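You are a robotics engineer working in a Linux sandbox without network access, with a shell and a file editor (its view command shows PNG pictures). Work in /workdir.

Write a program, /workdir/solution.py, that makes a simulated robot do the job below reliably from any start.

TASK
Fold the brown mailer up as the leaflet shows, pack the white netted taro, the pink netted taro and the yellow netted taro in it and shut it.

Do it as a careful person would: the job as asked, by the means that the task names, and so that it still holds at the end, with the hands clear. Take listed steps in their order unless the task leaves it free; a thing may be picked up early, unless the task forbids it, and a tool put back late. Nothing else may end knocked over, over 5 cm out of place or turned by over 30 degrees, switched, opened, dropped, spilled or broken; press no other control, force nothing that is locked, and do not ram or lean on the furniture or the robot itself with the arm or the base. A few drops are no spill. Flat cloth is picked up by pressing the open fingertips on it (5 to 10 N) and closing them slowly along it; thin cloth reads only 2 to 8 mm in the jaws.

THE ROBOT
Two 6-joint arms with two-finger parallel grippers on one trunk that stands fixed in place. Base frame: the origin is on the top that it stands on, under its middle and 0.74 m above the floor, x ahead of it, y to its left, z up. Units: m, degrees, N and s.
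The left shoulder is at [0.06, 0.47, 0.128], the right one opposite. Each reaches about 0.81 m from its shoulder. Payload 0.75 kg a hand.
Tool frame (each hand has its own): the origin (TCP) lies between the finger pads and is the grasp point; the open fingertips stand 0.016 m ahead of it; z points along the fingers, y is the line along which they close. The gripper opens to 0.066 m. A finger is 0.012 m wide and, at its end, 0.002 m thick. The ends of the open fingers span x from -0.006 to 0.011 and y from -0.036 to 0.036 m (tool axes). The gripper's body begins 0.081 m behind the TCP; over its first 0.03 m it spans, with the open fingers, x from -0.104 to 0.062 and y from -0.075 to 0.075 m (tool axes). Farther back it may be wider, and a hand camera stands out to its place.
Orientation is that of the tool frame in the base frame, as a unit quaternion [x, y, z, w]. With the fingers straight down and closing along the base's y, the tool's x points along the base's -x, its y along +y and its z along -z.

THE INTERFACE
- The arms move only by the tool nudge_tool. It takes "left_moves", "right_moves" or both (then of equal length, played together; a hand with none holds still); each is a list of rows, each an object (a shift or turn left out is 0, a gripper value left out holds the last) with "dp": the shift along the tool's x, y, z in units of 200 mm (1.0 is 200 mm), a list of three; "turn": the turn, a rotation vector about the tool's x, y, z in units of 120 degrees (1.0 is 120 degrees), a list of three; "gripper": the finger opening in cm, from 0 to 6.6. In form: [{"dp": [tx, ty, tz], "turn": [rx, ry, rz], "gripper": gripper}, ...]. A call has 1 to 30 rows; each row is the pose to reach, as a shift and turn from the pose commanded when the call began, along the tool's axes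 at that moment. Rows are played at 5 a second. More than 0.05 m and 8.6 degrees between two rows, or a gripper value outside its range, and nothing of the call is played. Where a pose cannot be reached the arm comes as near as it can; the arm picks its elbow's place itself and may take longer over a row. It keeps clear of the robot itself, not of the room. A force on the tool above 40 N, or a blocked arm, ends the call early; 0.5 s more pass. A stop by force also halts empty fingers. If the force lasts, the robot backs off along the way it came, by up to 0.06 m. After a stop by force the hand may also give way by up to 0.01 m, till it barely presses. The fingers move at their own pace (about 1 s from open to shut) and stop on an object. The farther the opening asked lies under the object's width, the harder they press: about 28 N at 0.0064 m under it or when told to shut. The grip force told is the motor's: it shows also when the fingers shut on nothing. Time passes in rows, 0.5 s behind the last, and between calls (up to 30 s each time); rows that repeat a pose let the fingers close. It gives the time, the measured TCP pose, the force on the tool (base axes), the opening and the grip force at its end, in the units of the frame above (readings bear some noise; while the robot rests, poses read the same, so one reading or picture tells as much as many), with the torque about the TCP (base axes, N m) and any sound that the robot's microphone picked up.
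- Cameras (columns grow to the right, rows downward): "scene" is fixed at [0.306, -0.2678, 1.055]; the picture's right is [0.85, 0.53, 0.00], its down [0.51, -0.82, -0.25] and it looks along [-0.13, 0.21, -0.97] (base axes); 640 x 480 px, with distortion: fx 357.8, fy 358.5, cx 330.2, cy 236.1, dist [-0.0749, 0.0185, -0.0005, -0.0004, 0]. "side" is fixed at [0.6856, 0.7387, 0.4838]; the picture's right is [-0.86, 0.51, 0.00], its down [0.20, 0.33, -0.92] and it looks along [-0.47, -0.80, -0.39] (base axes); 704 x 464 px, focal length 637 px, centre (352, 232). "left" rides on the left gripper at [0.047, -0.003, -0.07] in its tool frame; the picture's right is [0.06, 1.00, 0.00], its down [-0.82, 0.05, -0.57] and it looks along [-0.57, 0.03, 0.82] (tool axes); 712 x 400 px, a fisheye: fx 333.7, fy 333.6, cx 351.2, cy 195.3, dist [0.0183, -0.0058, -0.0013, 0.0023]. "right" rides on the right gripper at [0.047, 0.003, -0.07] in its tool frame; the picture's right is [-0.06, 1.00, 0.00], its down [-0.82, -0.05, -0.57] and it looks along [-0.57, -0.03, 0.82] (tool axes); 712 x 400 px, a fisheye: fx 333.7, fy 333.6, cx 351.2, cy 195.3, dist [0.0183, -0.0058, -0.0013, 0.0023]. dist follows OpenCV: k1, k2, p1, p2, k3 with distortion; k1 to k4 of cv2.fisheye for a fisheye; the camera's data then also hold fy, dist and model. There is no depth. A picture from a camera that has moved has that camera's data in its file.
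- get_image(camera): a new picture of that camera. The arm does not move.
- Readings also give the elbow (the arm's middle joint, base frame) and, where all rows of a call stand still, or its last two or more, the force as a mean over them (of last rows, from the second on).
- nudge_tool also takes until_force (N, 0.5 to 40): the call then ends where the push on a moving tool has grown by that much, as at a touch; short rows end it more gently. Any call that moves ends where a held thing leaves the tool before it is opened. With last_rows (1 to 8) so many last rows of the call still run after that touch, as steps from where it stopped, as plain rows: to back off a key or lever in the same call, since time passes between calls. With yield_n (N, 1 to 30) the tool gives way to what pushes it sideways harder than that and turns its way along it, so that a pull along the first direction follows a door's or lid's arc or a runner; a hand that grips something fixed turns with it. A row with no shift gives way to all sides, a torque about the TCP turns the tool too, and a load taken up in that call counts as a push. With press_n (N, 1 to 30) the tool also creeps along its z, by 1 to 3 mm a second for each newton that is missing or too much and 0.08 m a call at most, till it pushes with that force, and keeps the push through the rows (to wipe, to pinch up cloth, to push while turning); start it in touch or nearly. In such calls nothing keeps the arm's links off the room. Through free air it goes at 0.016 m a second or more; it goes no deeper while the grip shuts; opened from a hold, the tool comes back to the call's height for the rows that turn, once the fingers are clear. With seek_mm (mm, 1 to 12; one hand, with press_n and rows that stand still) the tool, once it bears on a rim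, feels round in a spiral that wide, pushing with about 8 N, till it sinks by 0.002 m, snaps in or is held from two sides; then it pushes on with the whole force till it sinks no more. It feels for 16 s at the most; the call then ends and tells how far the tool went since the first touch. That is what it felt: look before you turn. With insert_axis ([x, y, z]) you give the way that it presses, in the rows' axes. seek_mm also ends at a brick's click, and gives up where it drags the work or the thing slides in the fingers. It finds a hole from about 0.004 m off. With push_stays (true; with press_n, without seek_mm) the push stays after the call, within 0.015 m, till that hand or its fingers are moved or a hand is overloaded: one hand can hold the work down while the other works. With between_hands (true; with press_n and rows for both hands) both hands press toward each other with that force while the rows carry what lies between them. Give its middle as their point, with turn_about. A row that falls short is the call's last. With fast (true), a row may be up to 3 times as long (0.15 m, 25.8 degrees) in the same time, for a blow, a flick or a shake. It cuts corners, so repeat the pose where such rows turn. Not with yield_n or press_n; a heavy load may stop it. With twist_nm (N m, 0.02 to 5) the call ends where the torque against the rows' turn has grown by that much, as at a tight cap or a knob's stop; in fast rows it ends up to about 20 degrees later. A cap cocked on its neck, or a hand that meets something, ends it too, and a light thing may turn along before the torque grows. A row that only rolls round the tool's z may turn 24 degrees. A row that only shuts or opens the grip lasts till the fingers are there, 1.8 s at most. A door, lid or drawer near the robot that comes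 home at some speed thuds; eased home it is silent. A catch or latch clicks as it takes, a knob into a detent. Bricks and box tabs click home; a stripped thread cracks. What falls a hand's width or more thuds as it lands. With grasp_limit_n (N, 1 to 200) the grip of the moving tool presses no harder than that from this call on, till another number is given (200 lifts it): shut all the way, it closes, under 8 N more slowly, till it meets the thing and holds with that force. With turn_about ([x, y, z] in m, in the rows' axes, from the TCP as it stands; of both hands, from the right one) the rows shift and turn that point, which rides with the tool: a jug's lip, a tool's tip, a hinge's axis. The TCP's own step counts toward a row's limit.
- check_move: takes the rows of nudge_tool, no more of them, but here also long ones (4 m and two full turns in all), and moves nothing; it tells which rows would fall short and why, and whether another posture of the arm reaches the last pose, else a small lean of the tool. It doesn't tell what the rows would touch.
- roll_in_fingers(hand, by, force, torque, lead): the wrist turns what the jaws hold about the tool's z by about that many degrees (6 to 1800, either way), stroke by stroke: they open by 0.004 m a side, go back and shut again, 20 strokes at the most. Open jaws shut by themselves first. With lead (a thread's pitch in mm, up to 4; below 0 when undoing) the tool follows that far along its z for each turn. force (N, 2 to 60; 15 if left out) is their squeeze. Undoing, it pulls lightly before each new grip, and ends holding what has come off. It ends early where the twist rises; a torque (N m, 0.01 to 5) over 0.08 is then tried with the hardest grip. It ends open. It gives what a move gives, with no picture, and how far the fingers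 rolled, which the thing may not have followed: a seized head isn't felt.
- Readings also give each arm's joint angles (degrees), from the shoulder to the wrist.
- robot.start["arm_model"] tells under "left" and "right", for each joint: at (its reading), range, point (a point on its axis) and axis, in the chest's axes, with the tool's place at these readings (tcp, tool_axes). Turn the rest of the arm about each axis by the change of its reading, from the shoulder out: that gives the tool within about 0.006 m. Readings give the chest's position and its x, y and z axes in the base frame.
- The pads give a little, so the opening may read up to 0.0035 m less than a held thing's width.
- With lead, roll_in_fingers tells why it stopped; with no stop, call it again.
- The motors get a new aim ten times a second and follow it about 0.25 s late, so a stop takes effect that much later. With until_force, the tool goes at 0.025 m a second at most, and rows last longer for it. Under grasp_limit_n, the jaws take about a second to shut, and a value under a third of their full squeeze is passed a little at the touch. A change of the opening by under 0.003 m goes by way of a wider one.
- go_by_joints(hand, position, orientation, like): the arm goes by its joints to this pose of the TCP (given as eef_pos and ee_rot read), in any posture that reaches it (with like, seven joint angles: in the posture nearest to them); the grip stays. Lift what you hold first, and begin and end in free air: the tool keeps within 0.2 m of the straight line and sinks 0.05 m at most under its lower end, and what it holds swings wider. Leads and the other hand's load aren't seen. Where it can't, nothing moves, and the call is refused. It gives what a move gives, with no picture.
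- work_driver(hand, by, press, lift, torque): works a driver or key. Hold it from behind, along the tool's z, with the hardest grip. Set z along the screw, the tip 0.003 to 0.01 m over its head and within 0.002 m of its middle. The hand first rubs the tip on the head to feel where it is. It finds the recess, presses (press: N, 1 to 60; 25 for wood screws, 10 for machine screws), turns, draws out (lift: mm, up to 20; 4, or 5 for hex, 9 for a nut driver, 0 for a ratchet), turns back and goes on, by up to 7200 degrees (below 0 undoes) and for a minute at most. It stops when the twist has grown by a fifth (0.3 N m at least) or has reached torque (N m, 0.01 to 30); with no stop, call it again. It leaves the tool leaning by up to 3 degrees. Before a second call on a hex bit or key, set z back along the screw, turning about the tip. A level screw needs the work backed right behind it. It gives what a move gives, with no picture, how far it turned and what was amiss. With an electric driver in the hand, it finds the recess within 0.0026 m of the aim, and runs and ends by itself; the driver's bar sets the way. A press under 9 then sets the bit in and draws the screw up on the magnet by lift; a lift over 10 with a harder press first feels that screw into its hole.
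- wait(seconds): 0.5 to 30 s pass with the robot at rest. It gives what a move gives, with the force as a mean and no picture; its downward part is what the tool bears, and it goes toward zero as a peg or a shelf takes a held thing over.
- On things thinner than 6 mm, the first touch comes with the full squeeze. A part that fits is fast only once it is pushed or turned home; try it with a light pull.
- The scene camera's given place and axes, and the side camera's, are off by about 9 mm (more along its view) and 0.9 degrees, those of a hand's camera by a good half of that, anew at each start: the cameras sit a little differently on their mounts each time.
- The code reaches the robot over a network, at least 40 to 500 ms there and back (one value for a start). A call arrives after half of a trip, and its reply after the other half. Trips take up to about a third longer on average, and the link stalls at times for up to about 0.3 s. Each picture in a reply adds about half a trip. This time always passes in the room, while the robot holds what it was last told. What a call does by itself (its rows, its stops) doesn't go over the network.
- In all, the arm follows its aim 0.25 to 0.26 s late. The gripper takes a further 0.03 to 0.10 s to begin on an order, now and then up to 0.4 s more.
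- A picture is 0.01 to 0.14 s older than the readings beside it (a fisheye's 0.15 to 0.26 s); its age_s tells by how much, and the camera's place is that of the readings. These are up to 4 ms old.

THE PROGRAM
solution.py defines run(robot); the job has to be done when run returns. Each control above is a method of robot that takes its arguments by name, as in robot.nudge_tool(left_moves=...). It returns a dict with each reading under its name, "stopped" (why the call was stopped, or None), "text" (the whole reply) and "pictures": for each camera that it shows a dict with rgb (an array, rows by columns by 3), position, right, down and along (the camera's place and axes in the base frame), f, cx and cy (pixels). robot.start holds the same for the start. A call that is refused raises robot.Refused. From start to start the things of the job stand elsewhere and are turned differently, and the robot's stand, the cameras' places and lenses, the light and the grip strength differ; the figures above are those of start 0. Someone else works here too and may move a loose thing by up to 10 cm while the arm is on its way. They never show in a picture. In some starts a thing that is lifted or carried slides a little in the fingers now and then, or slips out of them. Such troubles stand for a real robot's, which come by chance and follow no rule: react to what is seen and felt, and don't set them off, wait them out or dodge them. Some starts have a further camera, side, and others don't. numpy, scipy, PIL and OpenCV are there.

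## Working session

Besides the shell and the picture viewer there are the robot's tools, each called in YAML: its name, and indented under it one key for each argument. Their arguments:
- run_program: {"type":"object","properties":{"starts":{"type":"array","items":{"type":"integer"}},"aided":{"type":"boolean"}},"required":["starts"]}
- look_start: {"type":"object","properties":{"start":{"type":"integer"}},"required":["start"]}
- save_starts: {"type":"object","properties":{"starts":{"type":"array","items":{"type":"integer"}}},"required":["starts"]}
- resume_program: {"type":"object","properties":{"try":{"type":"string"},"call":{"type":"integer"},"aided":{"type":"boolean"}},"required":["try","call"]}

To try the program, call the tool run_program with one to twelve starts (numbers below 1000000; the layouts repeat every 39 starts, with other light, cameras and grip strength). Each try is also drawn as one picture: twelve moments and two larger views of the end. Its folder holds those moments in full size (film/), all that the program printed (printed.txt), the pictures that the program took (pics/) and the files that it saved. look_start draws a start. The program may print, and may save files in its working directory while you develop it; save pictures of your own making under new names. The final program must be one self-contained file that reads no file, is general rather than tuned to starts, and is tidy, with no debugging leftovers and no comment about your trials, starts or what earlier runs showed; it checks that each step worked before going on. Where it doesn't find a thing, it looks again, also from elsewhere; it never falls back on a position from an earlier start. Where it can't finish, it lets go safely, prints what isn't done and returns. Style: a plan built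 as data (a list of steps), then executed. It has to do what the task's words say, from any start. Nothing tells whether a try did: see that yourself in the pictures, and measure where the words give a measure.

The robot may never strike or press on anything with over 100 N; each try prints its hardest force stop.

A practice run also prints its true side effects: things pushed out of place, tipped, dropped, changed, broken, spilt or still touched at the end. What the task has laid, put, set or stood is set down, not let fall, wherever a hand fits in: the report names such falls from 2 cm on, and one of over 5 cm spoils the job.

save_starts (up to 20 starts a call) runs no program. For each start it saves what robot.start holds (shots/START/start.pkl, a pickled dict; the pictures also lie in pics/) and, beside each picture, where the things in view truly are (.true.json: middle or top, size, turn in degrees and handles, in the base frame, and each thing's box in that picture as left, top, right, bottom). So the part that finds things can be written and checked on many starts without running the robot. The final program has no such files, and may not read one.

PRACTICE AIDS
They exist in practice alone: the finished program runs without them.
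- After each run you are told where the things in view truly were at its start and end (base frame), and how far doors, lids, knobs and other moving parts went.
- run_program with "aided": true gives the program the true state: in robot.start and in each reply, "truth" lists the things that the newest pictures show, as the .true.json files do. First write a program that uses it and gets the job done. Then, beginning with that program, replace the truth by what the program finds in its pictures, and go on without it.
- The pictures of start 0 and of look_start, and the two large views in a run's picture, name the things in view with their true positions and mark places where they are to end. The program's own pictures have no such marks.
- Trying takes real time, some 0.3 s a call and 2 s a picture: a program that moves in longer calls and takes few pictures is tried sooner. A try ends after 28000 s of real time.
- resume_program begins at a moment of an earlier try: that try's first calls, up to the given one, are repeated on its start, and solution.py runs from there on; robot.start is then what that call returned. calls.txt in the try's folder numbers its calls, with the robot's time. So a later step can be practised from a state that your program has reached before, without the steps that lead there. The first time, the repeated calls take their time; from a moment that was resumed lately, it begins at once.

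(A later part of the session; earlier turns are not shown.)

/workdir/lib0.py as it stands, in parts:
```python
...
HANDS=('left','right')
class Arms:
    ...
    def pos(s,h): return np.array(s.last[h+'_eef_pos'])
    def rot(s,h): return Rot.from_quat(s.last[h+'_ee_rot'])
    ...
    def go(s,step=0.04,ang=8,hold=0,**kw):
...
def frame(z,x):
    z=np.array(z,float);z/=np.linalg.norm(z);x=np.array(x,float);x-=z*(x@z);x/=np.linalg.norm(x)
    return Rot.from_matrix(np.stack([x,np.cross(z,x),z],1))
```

```bash
cd /workdir; ls -R runs/003_start4; cut -c1-1200 runs/003_start4/printed.txt; cat runs/003_start4/calls.txt | cut -c1-300
```

```text
runs/003_start4:
calls.txt
film
film.png
pics
printed.txt
solution.py

runs/003_start4/film:
00_0s.png
01_0s.png
02_4s.png
03_4s.png
04_4s.png
05_4s.png
06_10s.png
07_10s.png
08_10s.png
09_10s.png
10_12s.png
11_12s.png

runs/003_start4/pics:
000_left.json
000_left.png
000_right.json
000_right.png
000_scene.json
000_scene.png
000_side.json
000_side.png
002_left.json
002_left.png
003_right.json
003_right.png
004_scene.json
004_scene.png
005_side.json
005_side.png
007_left.json
007_left.png
010_left.json
010_left.png
['Refused', 'start']
dict_keys(['stopped', 'text', 'clock', 'left_eef_pos', 'left_ee_rot', 'left_ft_force', 'left_wrist_torque', 'left_opening', 'left_gripper_force', 'left_joint angles', 'left_elbow', 'right_eef_pos', 'right_ee_rot', 'right_ft_force', 'right_wrist_torque', 'right_opening', 'right_gripper_force', 'right_joint angles', 'right_elbow', 'chest position', 'chest axes', 'truth', 'pictures', 'arm_model'])
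[{'name': 'brown mailer', 'centre': [0.21, 0.025, 0.002], 'size': [0.196, 0.113, 0.003], 'yaw': 97.0, 'tilt': 0, 'foot_top_z': [0.0, 0.003]}, {'name': 'white netted taro', 'centre': [0.256, -0.27, 0.017], 'size': [0.06, 0.04, 0.035], 'yaw': 152.0, 'tilt': 19, 'foot_top_z': [-0.011, 0.045]}, {'name': 'brown mailer inside', 'top': [0.206, 0.025, 0.003], 'size': [0.152, 0.086], 'yaw': 97.0}, {'name': 'pink netted taro', 'centre': [0.02, -0.159, 0.017], 'size': [0.061, 0.042, 0.037], 'yaw': 172.0, 'tilt': 17, 'foot_top_z': [-0.01, 0.044]}, {'name': 'yellow netted taro', 'centre': [0.154, 0.281, 0.018], 'size': [0.066, 0.044, 0.038], 'yaw': -175.0, 'tilt': 17, 'foot_top_z': [-0.011, 0.047]}, {'name': 'brown mailer right front ear', 'centre': [0.282, 0.154, 0.002], 'handles': [[0.276, 0.173, 0.002]], 'moves': 'turns', 'axis': [0.99, 0.12, 0.0], 'pivot': [0.287, 0.13, 0.002], 'now': -0.0, 'shut_open': [90.0, 0.0]}, {'name': 'brown mailer front wall', 'centre': [0.298, 0.035, 0.002], 'moves': 'turns', 'axis': [0.12, -0.99, 0.0], 'pivot': [0.267, 0.032, 0.002], 'now': 0.0, 'shut_open': [90.0, 0.0]}, {'name': 'brown mailer left front ear', 'centre': [0.311, -0.084, 0.002], 'handles': [[0.309
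2.3541347980499268
clock: 3.4
left_eef_pos: [0.2012, 0.1603, 0.1583]
left_ee_rot: [0.704, 0.71, 0.002, 0.001]
left_ft_force: [3.3, -4.3, 0.6]
left_mean force: [2.86, -4.66, 0.7]
left_wrist_torque: [0.04, 0.05, 0.09]
left_opening: 0.066
left_gripper_force: 0.0
left_joint angles: [65.7, -2.0, 0.0, 105.9, -0.3, 76.2, -23.8]
left_elbow: [0.0805, 0.4254, 0.4307]
right_eef_pos: [0.2033, -0.1998, 0.1587]
right_ee_rot: [-0.703, 0.711, -0.004, -0.001]
right_ft_force: [2.1, 2.8, 1.5]
right_mean force: [2.36, 4.29, 0.91]
right_wrist_torque: [-0.07, 0.06, -0.1]
right_opening: 0.0
right_gripper_force: 23.3
right_joint angles: [62.4, -8.1, 0.0, 112.6, -0.4, 75.8, -26.9]
right_elbow: [0.0685, -0.4536, 0.4344]
left joints allow a turn about the tool's z of: [150.0, -200.0]
right joints allow a turn about the tool's z of: [200.0, -140.0]
chest position: [0.0, -0.0001, 0.1278]
chest axes: [[1.0, 0.0, 0.0], [0.0, 1.0, 0.0], [0.0, 0.0, 1.0]]
dict_keys(['stopped', 'text', 'clock', 'left_eef_pos', 'left_ee_rot', 'left_ft_force', 'left_mean force', 'left_wrist_torque', 'left_opening', 'left_gripper_force', 'left_joint angles', 'left_elbow', 'right_eef_pos', 'right_ee_rot', 'right_ft_force', 'right_mean force', 'right_wrist_torque', 'right_opening', 'right_gripper_force', 'right_joint angles', 'right_elbow', "left joints allow a turn about the tool's z of", "right joints allow a turn about the tool's z of", 'chest position', 'chest axes', 'truth', 'pictures']) dict_keys([])
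[{'name': 'brown mailer', 'centre': [0.21, 0.025, 0.002], 'size': [0.196, 0.113, 0.003], 'yaw': 97.0, 'tilt': 0, 'foot_top_z': [0.0, 0.003]}, {'name': 'white netted taro', 'centre': [0.256, -0.27, 0.017], 'size': [0.06, 0.04, 0.035], 'yaw': 152.0, 'tilt': 19, 'foot_top_z': [-0.011, 0.045]}, {'name': 'brown mailer inside', 'top': [0.206, 0.025, 0.003], 'size': [0.152, 0.086], 'yaw': 97.0}, {'name': 'pink netted taro', 'centre': [0.02, -0.159, 0.017], 'size': [0.061, 0.042, 0.037], 'yaw': 172.0, 'tilt': 17, 'foot_top_z': [-0.01, 0.044]}, {'name': 'yellow netted taro', 'centre': [0.154, 0.281, 0.018], 'size': [0.066, 0.044, 0.038], 'yaw': -175.0, 'tilt': 17, 'foot_top_z': [-0.011, 0.047]}, {'name': 'brown mailer right outer wall', 'centre': [0.195, 0.154, 0.002], 'moves': 'turns', 'axis': [0.99, 0.12, 0.0], 'pivot': [0.199, 0.123, 0.002], 'now': -0.0, 'shut_open': [90.0, 0.0]}, {'name': 'brown mailer right wall top', 'centre': [0.191, 0.189, 0.002], 'moves': 'turns', 'axis': [0.99, 0.12, 0.0], 'pivot': [0.192, 0.185, 0.002], 'now': 0.0, 'shut_open': [90.0, 0.0]}, {'name': 'brown mailer left inner wall', 'centre': [0.234, -0.173, 0.002], 'handles': [[0.236, -0.196, 0.002]], 'moves': 't
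11.18390154838562 taken dict_keys(['stopped', 'text', 'taken', 'truth', 'pictures'])
3.1986279487609863 taken dict_keys(['stopped', 'text', 'taken', 'truth', 'pictures'])
1.7453722953796387 taken dict_keys(['stopped', 'text', 'taken', 'truth', 'pictures'])
1.397110939025879 taken dict_keys(['stopped', 'text', 'taken', 'truth', 'pictures'])
clock: 5.9
left_eef_pos: [0.2009, 0.103, 0.0805]
left_ee_rot: [0.708, 0.707, 0.003, 0.003]
left_ft_force: [-1.4, 5.2, 0.4]
left_mean force: [-1.52, 5.18, -0.42]
left_wrist_torque: [0.06, 0.06, -0.09]
left_opening: 0.0302
left_gripper_force: 0.0
left_joint angles: [69.2, 12.1, 0.0, 103.2, -0.5, 64.5, -20.7]
left_elbow: [0.1052, 0.3589, 0.4072]
right_eef_pos: [0.2031, -0.2, 0.1586]
right_ee_rot: [-0.703, 0.711, -0.004, -0.001]
right_ft_force: [1.6, 4.5, 0.6]
right_mean force: [2.19, 3.94, 0.77]
right_wrist_torque: [-0.08, 0.1, -0.07]
right_opening: 0.0
right_gripper_force: 23.7
right_joint angles: [62.4, -8.2, 0.0, 112.6, -0.4, 75.8, -26.9]
right_elbow: [0.0685, -0.4536, 0.4344]
left joints allow a turn about the tool's z of: [150.0, -190.0]
chest position: [0.0, -0.0001, 0.1278]
chest axes: [[1.0, 0.0, 0.0], [0.0, 1.0, 0.0], [0.0, 0.0, 1.0]]
STOP stopped in row 8 (left hand): the force on the tool changed by as much as was asked; the commanded pose now lies on the row's line, as far along as the tool got
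clock: 9.8
left_eef_pos: [0.202, 0.0978, 0.0197]
left_ee_rot: [0.708, 0.706, -0.001, 0.008]
left_ft_force: [0.0, -1.5, 2.8]
left_wrist_torque: [-0.08, -0.17, 0.08]
left_opening: 0.0302
left_gripper_force: 0.0
left_joint angles: [69.3, 18.4, 0.0, 107.1, -0.4, 53.7, -20.7]
left_elbow: [0.1151, 0.3304, 0.394]
right_eef_pos: [0.2025, -0.1998, 0.1587]
right_ee_rot: [-0.703, 0.711, -0.004, -0.001]
right_ft_force: [0.2, 1.5, 0.8]
right_wrist_torque: [-0.08, -0.01, -0.04]
right_opening: 0.0
right_gripper_force: 23.2
right_joint angles: [62.4, -8.2, 0.0, 112.7, -0.4, 75.8, -26.9]
right_elbow: [0.0672, -0.4527, 0.434]
left joints allow a turn about the tool's z of: [150.0, -190.0]
chest position: [0.0, -0.0001, 0.1278]
chest axes: [[1.0, 0.0, 0.0], [0.0, 1.0, 0.0], [0.0, 0.0, 1.0]]
stopped in row 8 (left hand): the force on the tool changed by as much as was asked; the commanded pose now lies on the row's line, as far along as the tool got
clock: 11.6
left_eef_pos: [0.2011, 0.0997, 0.0198]
left_ee_rot: [0.708, 0.706, 0.001, 0.002]
left_ft_force: [0.0, 0.7, -0.5]
left_mean force: [-0.27, 0.37, 0.22]
left_wrist_torque: [-0.08, -0.07, 0.01]
left_opening: 0.0301
left_gripper_force: 0.1
left_joint angles: [69.3, 18.4, 0.0, 107.1, -0.4, 54.4, -20.7]
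left_elbow: [0.1151, 0.3304, 0.394]
right_eef_pos: [0.2025, -0.1998, 0.1586]
right_ee_rot: [-0.703, 0.711, -0.004, -0.001]
right_ft_force: [0.4, 1.5, 0.7]
right_mean force: [0.25, 1.12, 0.78]
right_wrist_torque: [-0.1, -0.02, -0.01]
right_opening: 0.0
right_gripper_force: 23.2
right_joint angles: [62.4, -8.2, 0.0, 112.7, -0.4, 75.8, -26.9]
right_elbow: [0.0672, -0.4527, 0.434]
chest position: [0.0, -0.0001, 0.1278]
chest axes: [[1.0, 0.0, 0.0], [0.0, 1.0, 0.0], [0.0, 0.0, 1.0]]
{'stopped': None, 'text': 'left hand would fall short: row 1, 2 (row 1: joint 5 at its end (1 is at the shoulder); short by 0.015 m and 9.0 degrees; another posture of the arm reaches the last pose)', 'left hand would fall short': 'row 1, 2 (row 1: joint 5 at its end (1 is at the shoulder); short by 0.015 m and 9.0 degrees; another posture of the arm reaches the last pose)', 'truth': [{'name': 'brown mailer', 'centre': [0.21, 0.026, 0.002], 'size': [0.196, 0.113, 0.003], 'yaw': 97.0, 'tilt': 0, 'foot_top_z': [0.0, 0.003]}, {'name': 'white netted taro', 'centre': [0.256, -0.27, 0.017], 'size': [0.06, 0.04, 0.035], 'yaw': 152.0, 'tilt': 19, 'foot_top_z': [-0.011, 0.045]}, {'name': 'brown mailer inside', 'top': [0.206, 0.025, 0.003], 'size': [0.152, 0.086], 'yaw': 97.0}, {'name': 'pink netted taro', 'centre': [0.02, -0.159, 0.017], 'size': [0.061, 0.042, 0.037], 'yaw': 172.0, 'tilt': 17, 'foot_top_z': [-0.01, 0.044]}, {'name': 'yellow netted taro', 'centre': [0.154, 0.281, 0.018], 'size': [0.066, 0.044, 0.038], 'yaw': -175.0, 'tilt': 17, 'foot_top_z': [-0.011, 0.047]}, {'name': 'brown mailer right outer wall', 'centre': [0.195, 0.155, 0.002], 'moves': 'turns', 'axis': [0.99, 0.12, 0.0
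1 3.4 s nudge_tool
2 3.5 s get_image
3 3.8 s get_image
4 4.0 s get_image
5 4.2 s get_image
6 5.9 s nudge_tool
7 6.0 s get_image
8 9.8 s nudge_tool
9 9.9 s get_image
10 11.6 s wait
11 11.8 s check_move
```

View /workdir/runs/003_start4/film.png

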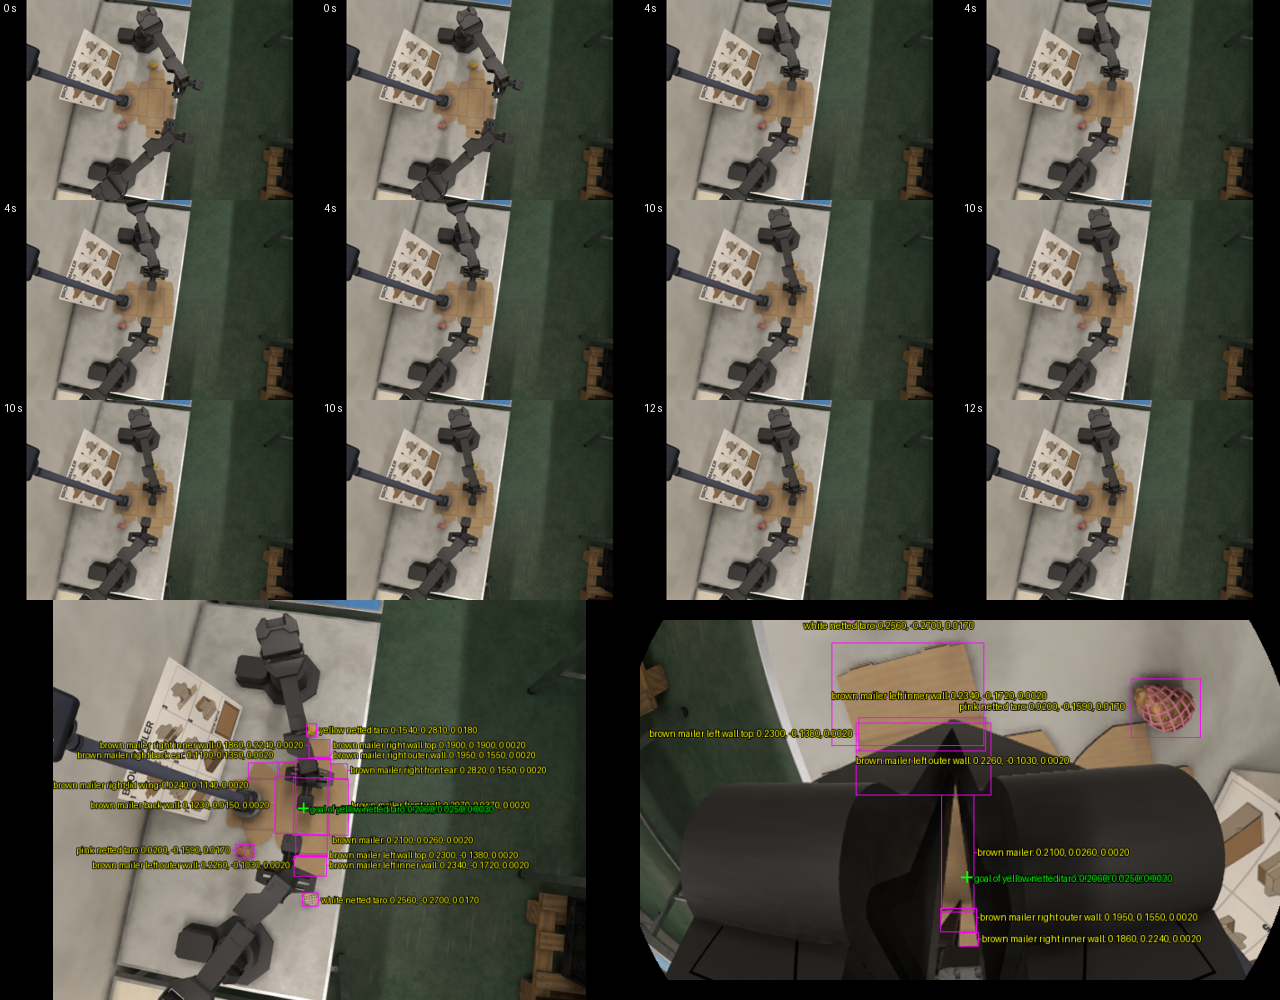

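```bash
cd /workdir; python3 -c "
import cv2,numpy as np
p='runs/003_start4/pics/'
a=[cv2.imread(p+n+'.png') for n in ['002_left','003_right','007_left','010_left']]
b=[cv2.resize(cv2.imread(p+n+'.png'),(712,500)) for n in ['004_scene','005_side']]
cv2.imwrite('v/a.png',np.vstack([np.hstack(a[:2]),np.hstack(a[2:]),np.hstack(b)]))
"; cat runs/003_start4/pics/002_left.json runs/003_start4/pics/010_left.json
```

```text
{"position": [0.197, 0.2074, 0.2288], "right": [0.9976, 0.0686, 0.0036], "down": [0.054, -0.8169, 0.5741], "along": [0.0423, -0.5726, -0.8188], "f": 333.7, "cx": 351.2, "cy": 195.3, "fy": 333.6, "dist": [0.0183, -0.0058, -0.0013, 0.0023], "model": "fisheye", "age_s": 0.198}{"position": [0.1979, 0.146, 0.0899], "right": [0.9983, 0.0569, 0.0089], "down": [0.0408, -0.81, 0.5849], "along": [0.0405, -0.5837, -0.811], "f": 333.7, "cx": 351.2, "cy": 195.3, "fy": 333.6, "dist": [0.0183, -0.0058, -0.0013, 0.0023], "model": "fisheye", "age_s": 0.2}
```

View /workdir/v/a.png

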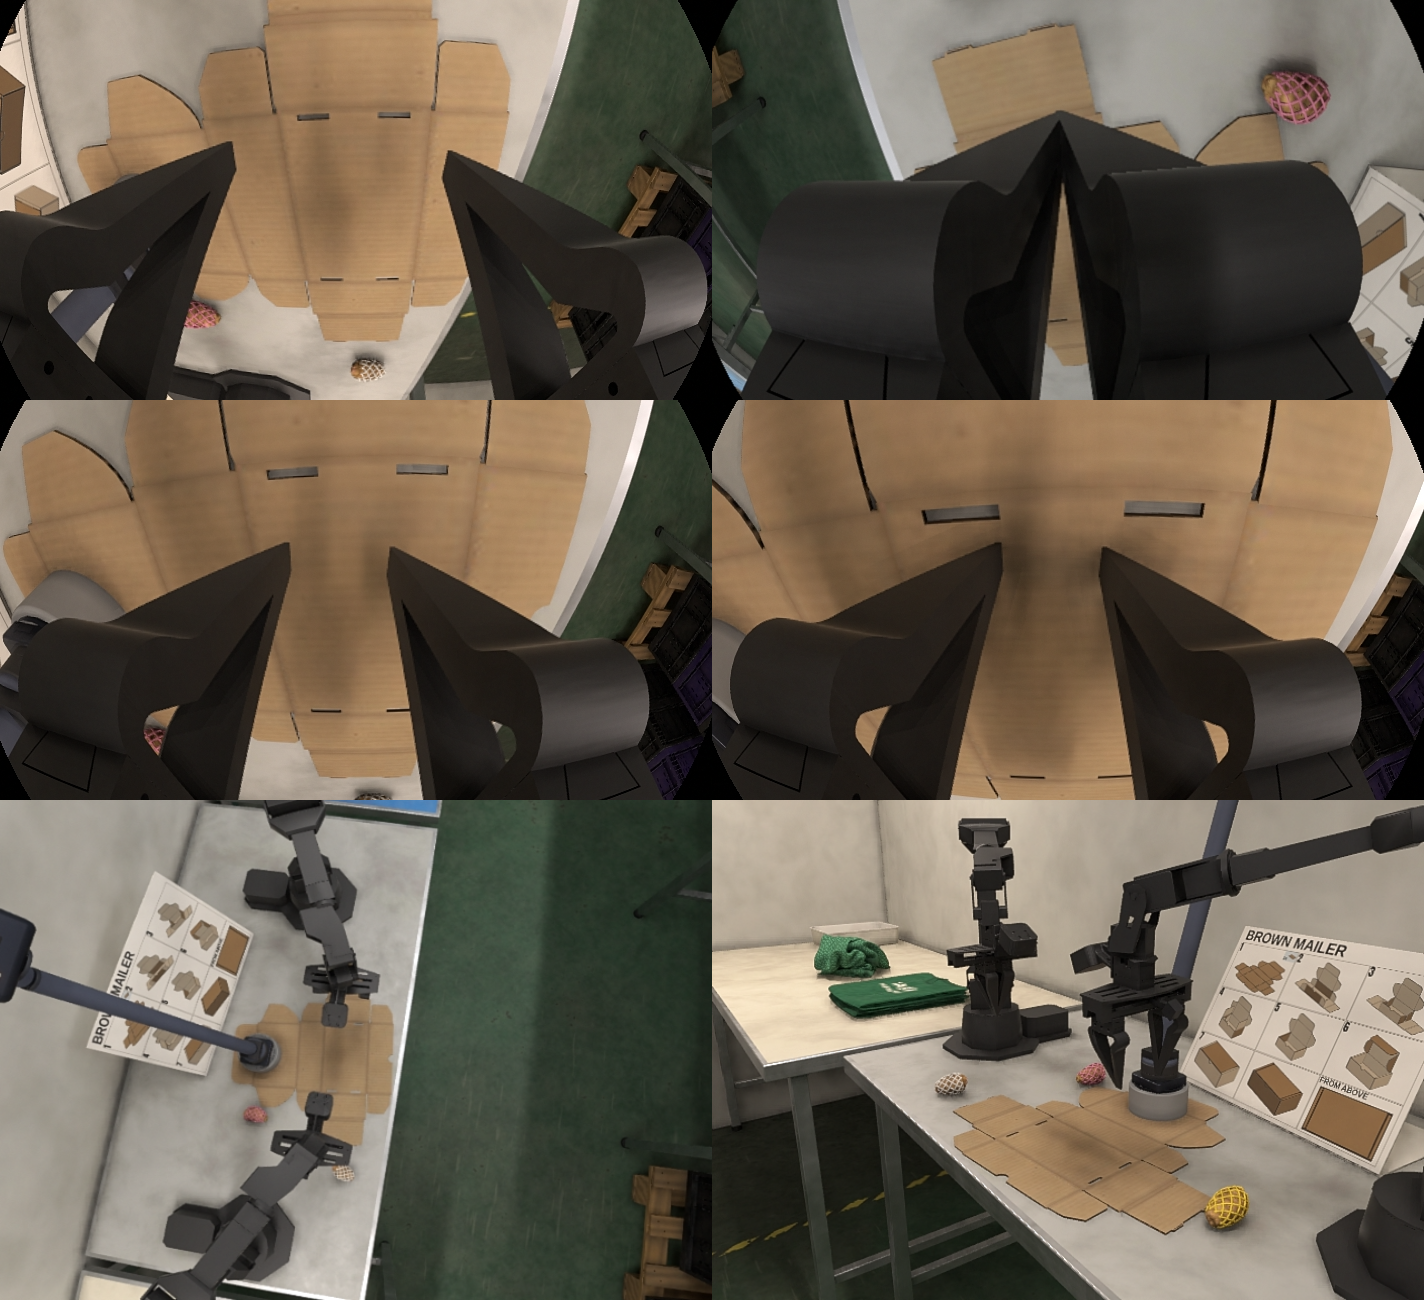

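```bash
cd /workdir; cat >> lib0.py <<'E'
SH={'right front ear':'RFe','left front ear':'LFe','right back ear':'RBe','left back ear':'LBe','front wall':'F','back wall':'B','lid':'lid','right outer wall':'Ro','left outer wall':'Lo','right wall top':'Rt','left wall top':'Lt','right inner wall':'Ri','left inner wall':'Li','right lid wing':'Rw','left lid wing':'Lw'}
class Box:
    def __init__(s,rep): s.upd(rep)
    def upd(s,rep):
        for t in rep['truth']:
            if t['name']=='brown mailer':
                s.c=np.array([t['centre'][0],t['centre'][1],0]); s.yaw=t['yaw']; s.R=Rot.from_euler('z',t['yaw'],degrees=True)
    def P(s,u,v,z): return s.c+s.R.apply([u/1e3,v/1e3,z/1e3])
    def inv(s,p): return s.R.inv().apply(p-s.c)*1e3
    def pose(s,tip,z,x,g,fin=0):
        R=s.R*frame(z,x)
        return (s.P(*tip)-R.apply([0.0025,fin*g/2,0.016]),R,g)
def show(tag,A,B,rep=None):
    rep=rep or A.last; o=[]
    for t in rep['truth']:
        n=t['name']
        if n=='brown mailer': o.insert(0,f"box{t['centre']} {t['yaw']} t{t['tilt']}")
        elif 'now' in t and abs(t['now'])>0.6: o.append(f"{SH.get(n[13:],n[13:])}={t['now']:.0f}")
    print(f"[{tag}] t={A.last['clock']}",' '.join(o))
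    for h in HANDS:
        tip=A.pos(h)+A.rot(h).apply([0.0025,0,0.016])
        print('     ',h[0],'tip',np.round(B.inv(tip),1),'err',np.round(B.R.inv().apply(A.pos(h)-A.p[h])*1e3,1),'aerr',np.round(np.degrees(B.R.inv().apply((A.rot(h)*A.R[h].inv()).as_rotvec())),1),'F',np.round(B.R.inv().apply(A.last.get(h+'_mean force',A.last[h+'_ft_force'])),1),'g',A.last[h+'_opening'])
def sd(a): return np.sin(np.radians(a))
def cd(a): return np.cos(np.radians(a))
E
cat lib0.py > solution.py; cat >> solution.py <<'E'
def run(robot):
    A=Arms(robot); B=Box(robot.start)
    D=[0,0,-1]
    t=30
    zr=[0,sd(t),-cd(t)]; xr=[-1,0,0]
    fin=-1 if frame(zr,xr).apply([0,1,0])[2]>0 else 1
    A.go(left=[B.pose((70,20,100),D,[1,0,0],0.0)],right=[B.pose((-50,-135,100),zr,xr,0.066,fin)],hold=2); show('above',A,B)
    A.go(left=[B.pose((70,20,10),D,[1,0,0],0.0)],right=[B.pose((-50,-135,10),zr,xr,0.066,fin)],hold=2); show('near',A,B)
    for z in (4,2,0,-2,-4,-7):
        A.go(left=[B.pose((70,20,z),D,[1,0,0],0.0)],right=[B.pose((-50,-135,max(z-1,-3)),zr,xr,0.066,fin)],hold=2); show(f'z{z}',A,B)
    robot.get_image(camera='side');robot.get_image(camera='right')
    for v in (-125,-120,-115,-110,-105):
        A.go(right=[B.pose((-50,v,-3),zr,xr,0.066,fin)],hold=2); show(f'v{v}',A,B)
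    robot.get_image(camera='right')
    for v,z in ((-105,3),(-103,8),(-100,15),(-95,22)):
        A.go(right=[B.pose((-50,v,z),zr,xr,0.066,fin)],hold=2); show(f'v{v} z{z}',A,B)
    robot.get_image(camera='side');robot.get_image(camera='right')
E
```

```text
(no output)
```

run_program:
  starts: [4]
  aided: true

```text
start 4: the program ran to its end; ended at 25 s after 22 calls; force stops 0; side effects: taro box is still touched; picture: runs/004_start4/film.png
truly, at the start (base frame, m): brown mailer middle [0.21, 0.025, 0.002], turned 97.0 degrees; white netted taro middle [0.256, -0.27, 0.017], turned 152.0 degrees; brown mailer inside top [0.206, 0.025, 0.003], turned 97.0 degrees; pink netted taro middle [0.02, -0.159, 0.017], turned 172.0 degrees; yellow netted taro middle [0.154, 0.281, 0.018], turned -175.0 degrees; brown mailer right front ear middle [0.282, 0.154, 0.002], turned to -0.0 degrees (shut 90.0, open 0.0); brown mailer front wall middle [0.298, 0.035, 0.002], turned to 0.0 degrees (shut 90.0, open 0.0); brown mailer left front ear middle [0.311, -0.084, 0.002], turned to -0.0 degrees (shut 90.0, open 0.0); brown mailer left inner wall middle [0.234, -0.173, 0.002], turned to 0.0 degrees (shut 90.0, open 0.0); brown mailer left wall top middle [0.23, -0.139, 0.002], turned to 0.0 degrees (shut 90.0, open 0.0); brown mailer left outer wall middle [0.226, -0.104, 0.002], turned to -0.0 degrees (shut 90.0, open 0.0); brown mailer right outer wall middle [0.195, 0.154, 0.002], turned to -0.0 degrees (shut 90.0, open 0.0); brown mailer right wall top middle [0.191, 0.189, 0.002], turned to 0.0 degrees (shut 90.0, open 0.0); brown mailer right inner wall middle [0.187, 0.223, 0.002], turned to 0.0 degrees (shut 90.0, open 0.0); brown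 mailer left back ear middle [0.138, -0.104, 0.002], turned to 0.0 degrees (shut 90.0, open 0.0); brown mailer right back ear middle [0.11, 0.134, 0.002], turned to 0.0 degrees (shut 90.0, open 0.0)
truly, at the end (base frame, m): brown mailer middle [0.207, 0.022, 0.002], turned 94.0 degrees; white netted taro middle [0.256, -0.27, 0.017], turned 152.0 degrees; brown mailer inside top [0.203, 0.022, 0.003], turned 94.0 degrees; pink netted taro middle [0.02, -0.159, 0.017], turned 172.0 degrees; yellow netted taro middle [0.154, 0.281, 0.018], turned -175.0 degrees; brown mailer right outer wall middle [0.197, 0.152, 0.002], turned to 0.0 degrees (shut 90.0, open 0.0); brown mailer front wall middle [0.294, 0.028, 0.002], turned to 0.0 degrees (shut 90.0, open 0.0); brown mailer left front ear middle [0.302, -0.091, 0.002], turned to 0.0 degrees (shut 90.0, open 0.0); brown mailer right back ear middle [0.112, 0.135, 0.002], turned to 0.0 degrees (shut 90.0, open 0.0); brown mailer back wall middle [0.119, 0.016, 0.002], turned to 0.0 degrees (shut 90.0, open 0.0); brown mailer right wall top middle [0.195, 0.187, 0.002], turned to -0.0 degrees (shut 90.0, open 0.0); brown mailer right front ear middle [0.284, 0.148, 0.002], turned to 0.0 degrees (shut 90.0, open 0.0); brown mailer left outer wall middle [0.216, -0.108, 0.002], turned to 0.1 degrees (shut 90.0, open 0.0); brown mailer right inner wall middle [0.192, 0.221, 0.002], turned to -0.0 degrees (shut 90.0, open 0.0); brown mailer left wall top middle [0.219, -0.142, 0.002], turned to -0.0 degrees (shut 90.0, open 0.0); brown mailer right lid wing middle [0.024, 0.119, 0.002], turned to 0.0 degrees (shut 90.0, open 0.0)
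truly, parts that move: brown mailer right front ear turns from 90 (shut) to 0 (open) degrees: -0 at the start, -0 to -0 on the way, 0 at the end; brown mailer front wall turns from 90 (shut) to 0 (open) degrees: 0 at the start, 0 to 0 on the way, 0 at the end; brown mailer left front ear turns from 90 (shut) to 0 (open) degrees: -0 at the start, -0 to -0 on the way, 0 at the end; brown mailer left inner wall turns from 90 (shut) to 0 (open) degrees: 0 at the start, 0 to 0 on the way, 0 at the end; brown mailer left wall top turns from 90 (shut) to 0 (open) degrees: 0 at the start, 0 to 0 on the way, -0 at the end; brown mailer left outer wall turns from 90 (shut) to 0 (open) degrees: -0 at the start, -0 to 0.1 on the way, 0.1 at the end; brown mailer right outer wall turns from 90 (shut) to 0 (open) degrees: -0 at the start, -0 to -0 on the way, 0 at the end; brown mailer right wall top turns from 90 (shut) to 0 (open) degrees: 0 at the start, 0 to 0 on the way, -0 at the end
.  18.   3.7] err [-2.7 -1.9 10.7] aerr [-0.7  0.9  0.1] F [ 2.2  0.9 15.5] g 0.0
      r tip [ -70.2 -106.2   27.7] err [-20.9   0.5  14.5] aerr [ -3.    3.1 -10.8] F [ 1.5 -0.9  1.8] g 0.0662
[v-125] t=14.0 box[0.21, 0.025, 0.002] 97.0 t0
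      l tip [66.9 18.   3.7] err [-2.8 -1.8 10.7] aerr [-0.7  0.9  0.1] F [ 2.2  0.8 15.5] g 0.0
      r tip [-72.8 -98.9  15.1] err [-23.3  -2.3   1.7] aerr [ -2.5   4.2 -11.1] F [ 8.1 -9.  -1. ] g 0.0662
[v-120] t=15.2 box[0.211, 0.025, 0.002] 97.0 t0
      l tip [66.9 18.   3.7] err [-2.8 -1.8 10.7] aerr [-0.7  0.9  0.1] F [ 2.   0.7 15.8] g 0.0
      r tip [-72.1 -94.1  14.8] err [-22.6  -2.5   1.5] aerr [ -2.6   4.1 -10.9] F [ 7.6 -9.4 -0.8] g 0.0662
[v-115] t=16.5 box[0.21, 0.024, 0.002] 96.0 t0
      l tip [66.6 18.1  3.7] err [-3.1 -1.7 10.7] aerr [-0.7  1.1  0.1] F [ 2.   1.  15.2] g 0.0
      r tip [-73.2 -92.7  14.7] err [-23.8  -6.    1.4] aerr [ -2.6   4.1 -11.2] F [  8.2 -10.6  -1.4] g 0.0662
[v-110] t=17.7 box[0.209, 0.024, 0.002] 96.0 t0
      l tip [66.3 18.3  3.6] err [-3.4 -1.5 10.6] aerr [-0.7  1.2  0.1] F [ 1.5  0.9 14.8] g 0.0
      r tip [-73.2 -91.3  14.5] err [-23.8  -9.6   1.2] aerr [ -2.8   3.9 -11.3] F [  7.6 -10.5  -0.9] g 0.0662
[v-105] t=19.0 box[0.207, 0.022, 0.002] 94.0 t0
      l tip [65.6 18.7  3.5] err [-4.  -1.1 10.6] aerr [-0.8  1.4 -0. ] F [ 1.2  1.5 13.3] g 0.0
      r tip [-72.5 -87.2  14.5] err [-23.1 -10.5   1.2] aerr [ -2.8   3.9 -11.3] F [  7.1 -10.2  -0.6] g 0.0662
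[v-105 z3] t=20.4 box[0.207, 0.022, 0.002] 94.0 t0
      l tip [65.5 18.7  3.5] err [-4.1 -1.1 10.6] aerr [-0.6  1.4  0.1] F [ 2.4  1.  13.5] g 0.0
      r tip [-68.3 -78.4  18.1] err [-18.8  -1.7  -1.3] aerr [ -2.5   4.1 -10.6] F [ 6.1 -7.5 -2.1] g 0.0662
[v-103 z8] t=21.6 box[0.207, 0.022, 0.002] 94.0 t0
      l tip [65.5 18.7  3.5] err [-4.1 -1.1 10.6] aerr [-0.6  1.4  0.1] F [ 2.3  0.9 13. ] g 0.0
      r tip [-67.7 -76.6  22.4] err [-18.2  -2.   -2. ] aerr [ -2.4   4.2 -10.7] F [ 4.8 -5.1 -2.5] g 0.0662
[v-100 z15] t=22.9 box[0.207, 0.022, 0.002] 94.0 t0
      l tip [65.5 18.7  3.5] err [-4.1 -1.1 10.6] aerr [-0.6  1.4  0.1] F [ 2.3  1.4 13.2] g 0.0
      r tip [-67.  -74.3  29.8] err [-17.5  -2.7  -1.6] aerr [ -2.5   4.1 -10.6] F [ 6.3 -6.7 -2.4] g 0.0662
[v-95 z22] t=24.1 box[0.207, 0.022, 0.002] 94.0 t0
      l tip [65.5 18.7  3.5] err [-4.1 -1.1 10.6] aerr [-0.8  1.4  0.1] F [ 2.4  1.5 13.4] g 0.0
      r tip [-64.8 -69.1  36.9] err [-15.2  -2.5  -1.4] aerr [ -2.6   4.  -10.6] F [ 7.8 -7.6 -1.4] g 0.0662
```

```bash
cd /workdir; cat > mo.py <<'E'
import sys,glob,cv2,numpy as np,os
# montage of a run's own pictures: mo.py run [cols] [filter] [first] [last]
run=sorted(glob.glob(f'/workdir/runs/{int(sys.argv[1]):03d}_*'))[0]
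cols=int(sys.argv[2]) if len(sys.argv)>2 else 2
flt=sys.argv[3] if len(sys.argv)>3 else ''
fs=[f for f in sorted(glob.glob(run+'/pics/*.png')) if not os.path.basename(f).startswith('000') and any(k in os.path.basename(f) for k in flt.split(','))]
a=int(sys.argv[4]) if len(sys.argv)>4 else 0
b=int(sys.argv[5]) if len(sys.argv)>5 else 9999
fs=[f for f in fs if a<=int(os.path.basename(f).split('_')[0])<=b]
W=min(712,2000//cols);H=int(W*0.62)
ims=[]
for f in fs:
    im=cv2.imread(f); k=min(W/im.shape[1],H/im.shape[0]); im=cv2.resize(im,None,fx=k,fy=k,interpolation=cv2.INTER_AREA)
    o=np.zeros((H,W,3),np.uint8); o[:im.shape[0],:im.shape[1]]=im[:H,:W]; cv2.putText(o,os.path.basename(f)[:-4],(5,20),0,0.6,(0,255,255),2); ims.append(o)
while len(ims)%cols: ims.append(np.zeros((H,W,3),np.uint8))
cv2.imwrite('/workdir/v/a.png',np.vstack([np.hstack(ims[i:i+cols]) for i in range(0,len(ims),cols)]))
E
head -30 runs/004_start4/printed.txt; python3 mo.py 4
```

```text
[above] t=3.0 box[0.21, 0.025, 0.002] 97.0 t0
      l tip [70.6 17.8 96.1] err [ 0.5 -2.2 -3.9] aerr [-0.4 -0.4  0.6] F [-5.2 -2.3 -0.5] g 0.0
      r tip [ -67.4 -106.7  129. ] err [-18.1   0.1  12.8] aerr [ -3.2   3.2 -11.1] F [-2.   2.4 -0.3] g 0.0662
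[near] t=4.7 box[0.21, 0.025, 0.002] 97.0 t0
      l tip [66.9 17.7 14.6] err [-2.9 -2.1  4.6] aerr [-0.8  0.7  0.2] F [-0.3  0.1  1.3] g 0.0
      r tip [ -69.4 -105.4   39.5] err [-20.1   1.3  13.2] aerr [ -2.9   3.3 -10.7] F [ 3.  -3.1  1. ] g 0.0662
[z4] t=6.0 box[0.21, 0.025, 0.002] 97.0 t0
      l tip [66.7 17.7  9.2] err [-3.1 -2.1  5.2] aerr [-0.8  0.7  0.2] F [-0.4  0.2  2.2] g 0.0
      r tip [ -69.2 -106.8   34.4] err [-19.9  -0.   15.2] aerr [ -3.1   3.  -10.7] F [ 0.9 -0.4  2.4] g 0.0662
[z2] t=7.2 box[0.21, 0.025, 0.002] 97.0 t0
      l tip [67.8 17.8  6.6] err [-2.  -2.   4.6] aerr [-0.6  0.5  0.2] F [-0.2 -0.1  2. ] g 0.0
      r tip [ -69.3 -107.1   33.7] err [-20.   -0.3  16.5] aerr [ -3.1   3.  -10.7] F [0.1 0.2 1.8] g 0.0662
[z0] t=8.5 box[0.21, 0.025, 0.002] 97.0 t0
      l tip [67.3 17.8  4.1] err [-2.5 -2.1  4.1] aerr [-0.6  0.5  0.2] F [-0.1  0.1  1.9] g 0.0
      r tip [ -69.5 -106.7   31. ] err [-20.2   0.   15.8] aerr [ -3.1   3.  -10.9] F [-0.3  0.9  1.3] g 0.0662
[z-2] t=9.8 box[0.21, 0.025, 0.002] 97.0 t0
      l tip [67.2 17.9  3.7] err [-2.6 -1.9  5.7] aerr [-0.8  0.7  0.2] F [-0.3 -0.4  4.2] g 0.0
      r tip [ -69.9 -106.3   28.2] err [-20.6   0.5  15. ] aerr [ -3.1   3.1 -10.8] F [ 1.7 -1.3  1.7] g 0.0662
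[z-4] t=11.0 box[0.21, 0.025, 0.002] 97.0 t0
      l tip [67.2 17.9  3.7] err [-2.6 -1.9  7.7] aerr [-0.8  0.7  0.2] F [ 1.1 -0.1  9.9] g 0.0
      r tip [ -70.1 -106.3   28. ] err [-20.8   0.5  14.8] aerr [ -3.    3.1 -10.8] F [ 1.5 -1.   1.8] g 0.0662
[z-7] t=12.3 box[0.21, 0.025, 0.002] 97.0 t0
      l tip [67.  18.   3.7] err [-2.7 -1.9 10.7] aerr [-0.7  0.9  0.1] F [ 2.2  0.9 15.5] g 0.0
      r tip [ -70.2 -106.2   27.7] err [-20.9   0.5  14.5] aerr [ -3.    3.1 -10.8] F [ 1.5 -0.9  1.8] g 0.0662
[v-125] t=14.0 box[0.21, 0.025, 0.002] 97.0 t0
      l tip [66.9 18.   3.7] err [-2.8 -1.8 10.7] aerr [-0.7  0.9  0.1] F [ 2.2  0.8 15.5] g 0.0
      r tip [-72.8 -98.9  15.1] err [-23.3  -2.3   1.7] aerr [ -2.5   4.2 -11.1] F [ 8.1 -9.  -1. ] g 0.0662
[v-120] t=15.2 box[0.211, 0.025, 0.002] 97.0 t0
      l tip [66.9 18.   3.7] err [-2.8 -1.8 10.7] aerr [-0.7  0.9  0.1] F [ 2.   0.7 15.8] g 0.0
      r tip [-72.1 -94.1  14.8] err [-22.6  -2.5   1.5] aerr [ -2.6   4.1 -10.9] F [ 7.6 -9.4 -0.8] g 0.0662
```

View /workdir/v/a.png

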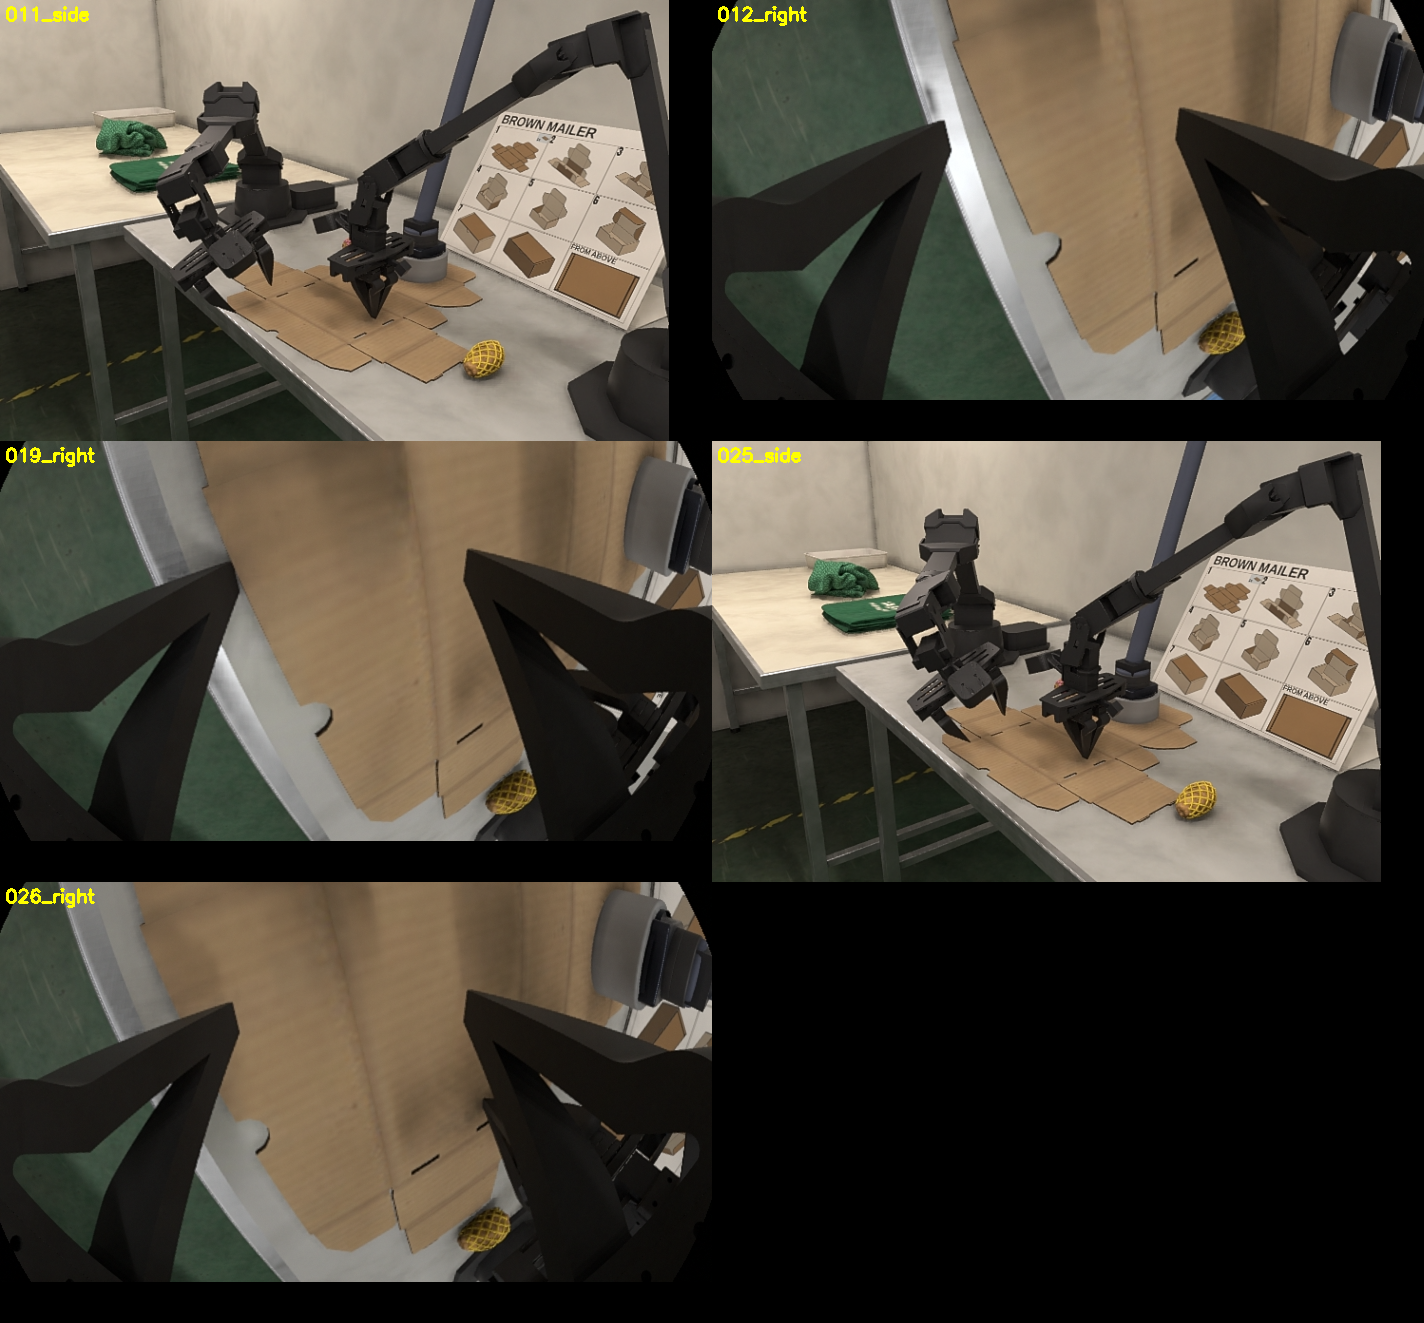

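```bash
cd /workdir; cat >> lib0.py <<'E'
def chk(A,**kw):
    a={}
    for h,t in kw.items():
        Ri=A.R[h].inv()
        a[h+'_moves']=[{'dp':(Ri.apply(q-A.p[h])/0.2).tolist(),'turn':(np.degrees((Ri*Q).as_rotvec())/120).tolist(),'gripper':g*100} for q,Q,g in t]
    return A.r.check_move(**a)['text']
def lowfin(z,x): return -1 if frame(z,x).apply([0,1,0])[2]>0 else 1
E
cat lib0.py > solution.py; cat >> solution.py <<'E'
def run(robot):
    A=Arms(robot); B=Box(robot.start)
    D=[0,0,-1]
    zr=[0,sd(30),-cd(30)]; xr=[-1,0,0]
    print(chk(A,right=[B.pose((-50,-135,100),zr,xr,0.066,lowfin(zr,xr))]))
    print(chk(A,left=[B.pose((70,20,100),D,[1,0,0],0.0)],right=[B.pose((-50,-135,100),zr,xr,0.066,lowfin(zr,xr))]))
    A.go(left=[B.pose((60,0,100),D,[1,0,0],0.066)],hold=2)
    A.go(left=[B.pose((60,0,10),D,[1,0,0],0.066),B.pose((60,0,-11),D,[1,0,0],0.066)],hold=2,step=0.02);show('hold',A,B)
    for t in (10,35,55):
        zr=[sd(t),0,-cd(t)]; xr=[0,1,0]; f=lowfin(zr,xr)
        P=lambda u,z:B.pose((u,0,z),zr,xr,0.066,f)
        A.go(right=[P(-245,60),P(-245,10),P(-245,-5)],hold=2,step=0.03); B.upd(A.last); show(f'tilt{t}',A,B)
        for u in (-232,-224,-216):
            A.go(right=[P(u,-5)],hold=2,step=0.005); show(f'u{u}',A,B)
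        robot.get_image(camera='right')
        for z in (-1,2,4,6,9,14):
            A.go(right=[P(-216,z)],hold=2,step=0.005); show(f'z{z}',A,B)
        robot.get_image(camera='right')
        A.go(right=[P(-250,14)],hold=2); show('off',A,B)
E
```

```text
(no output)
```

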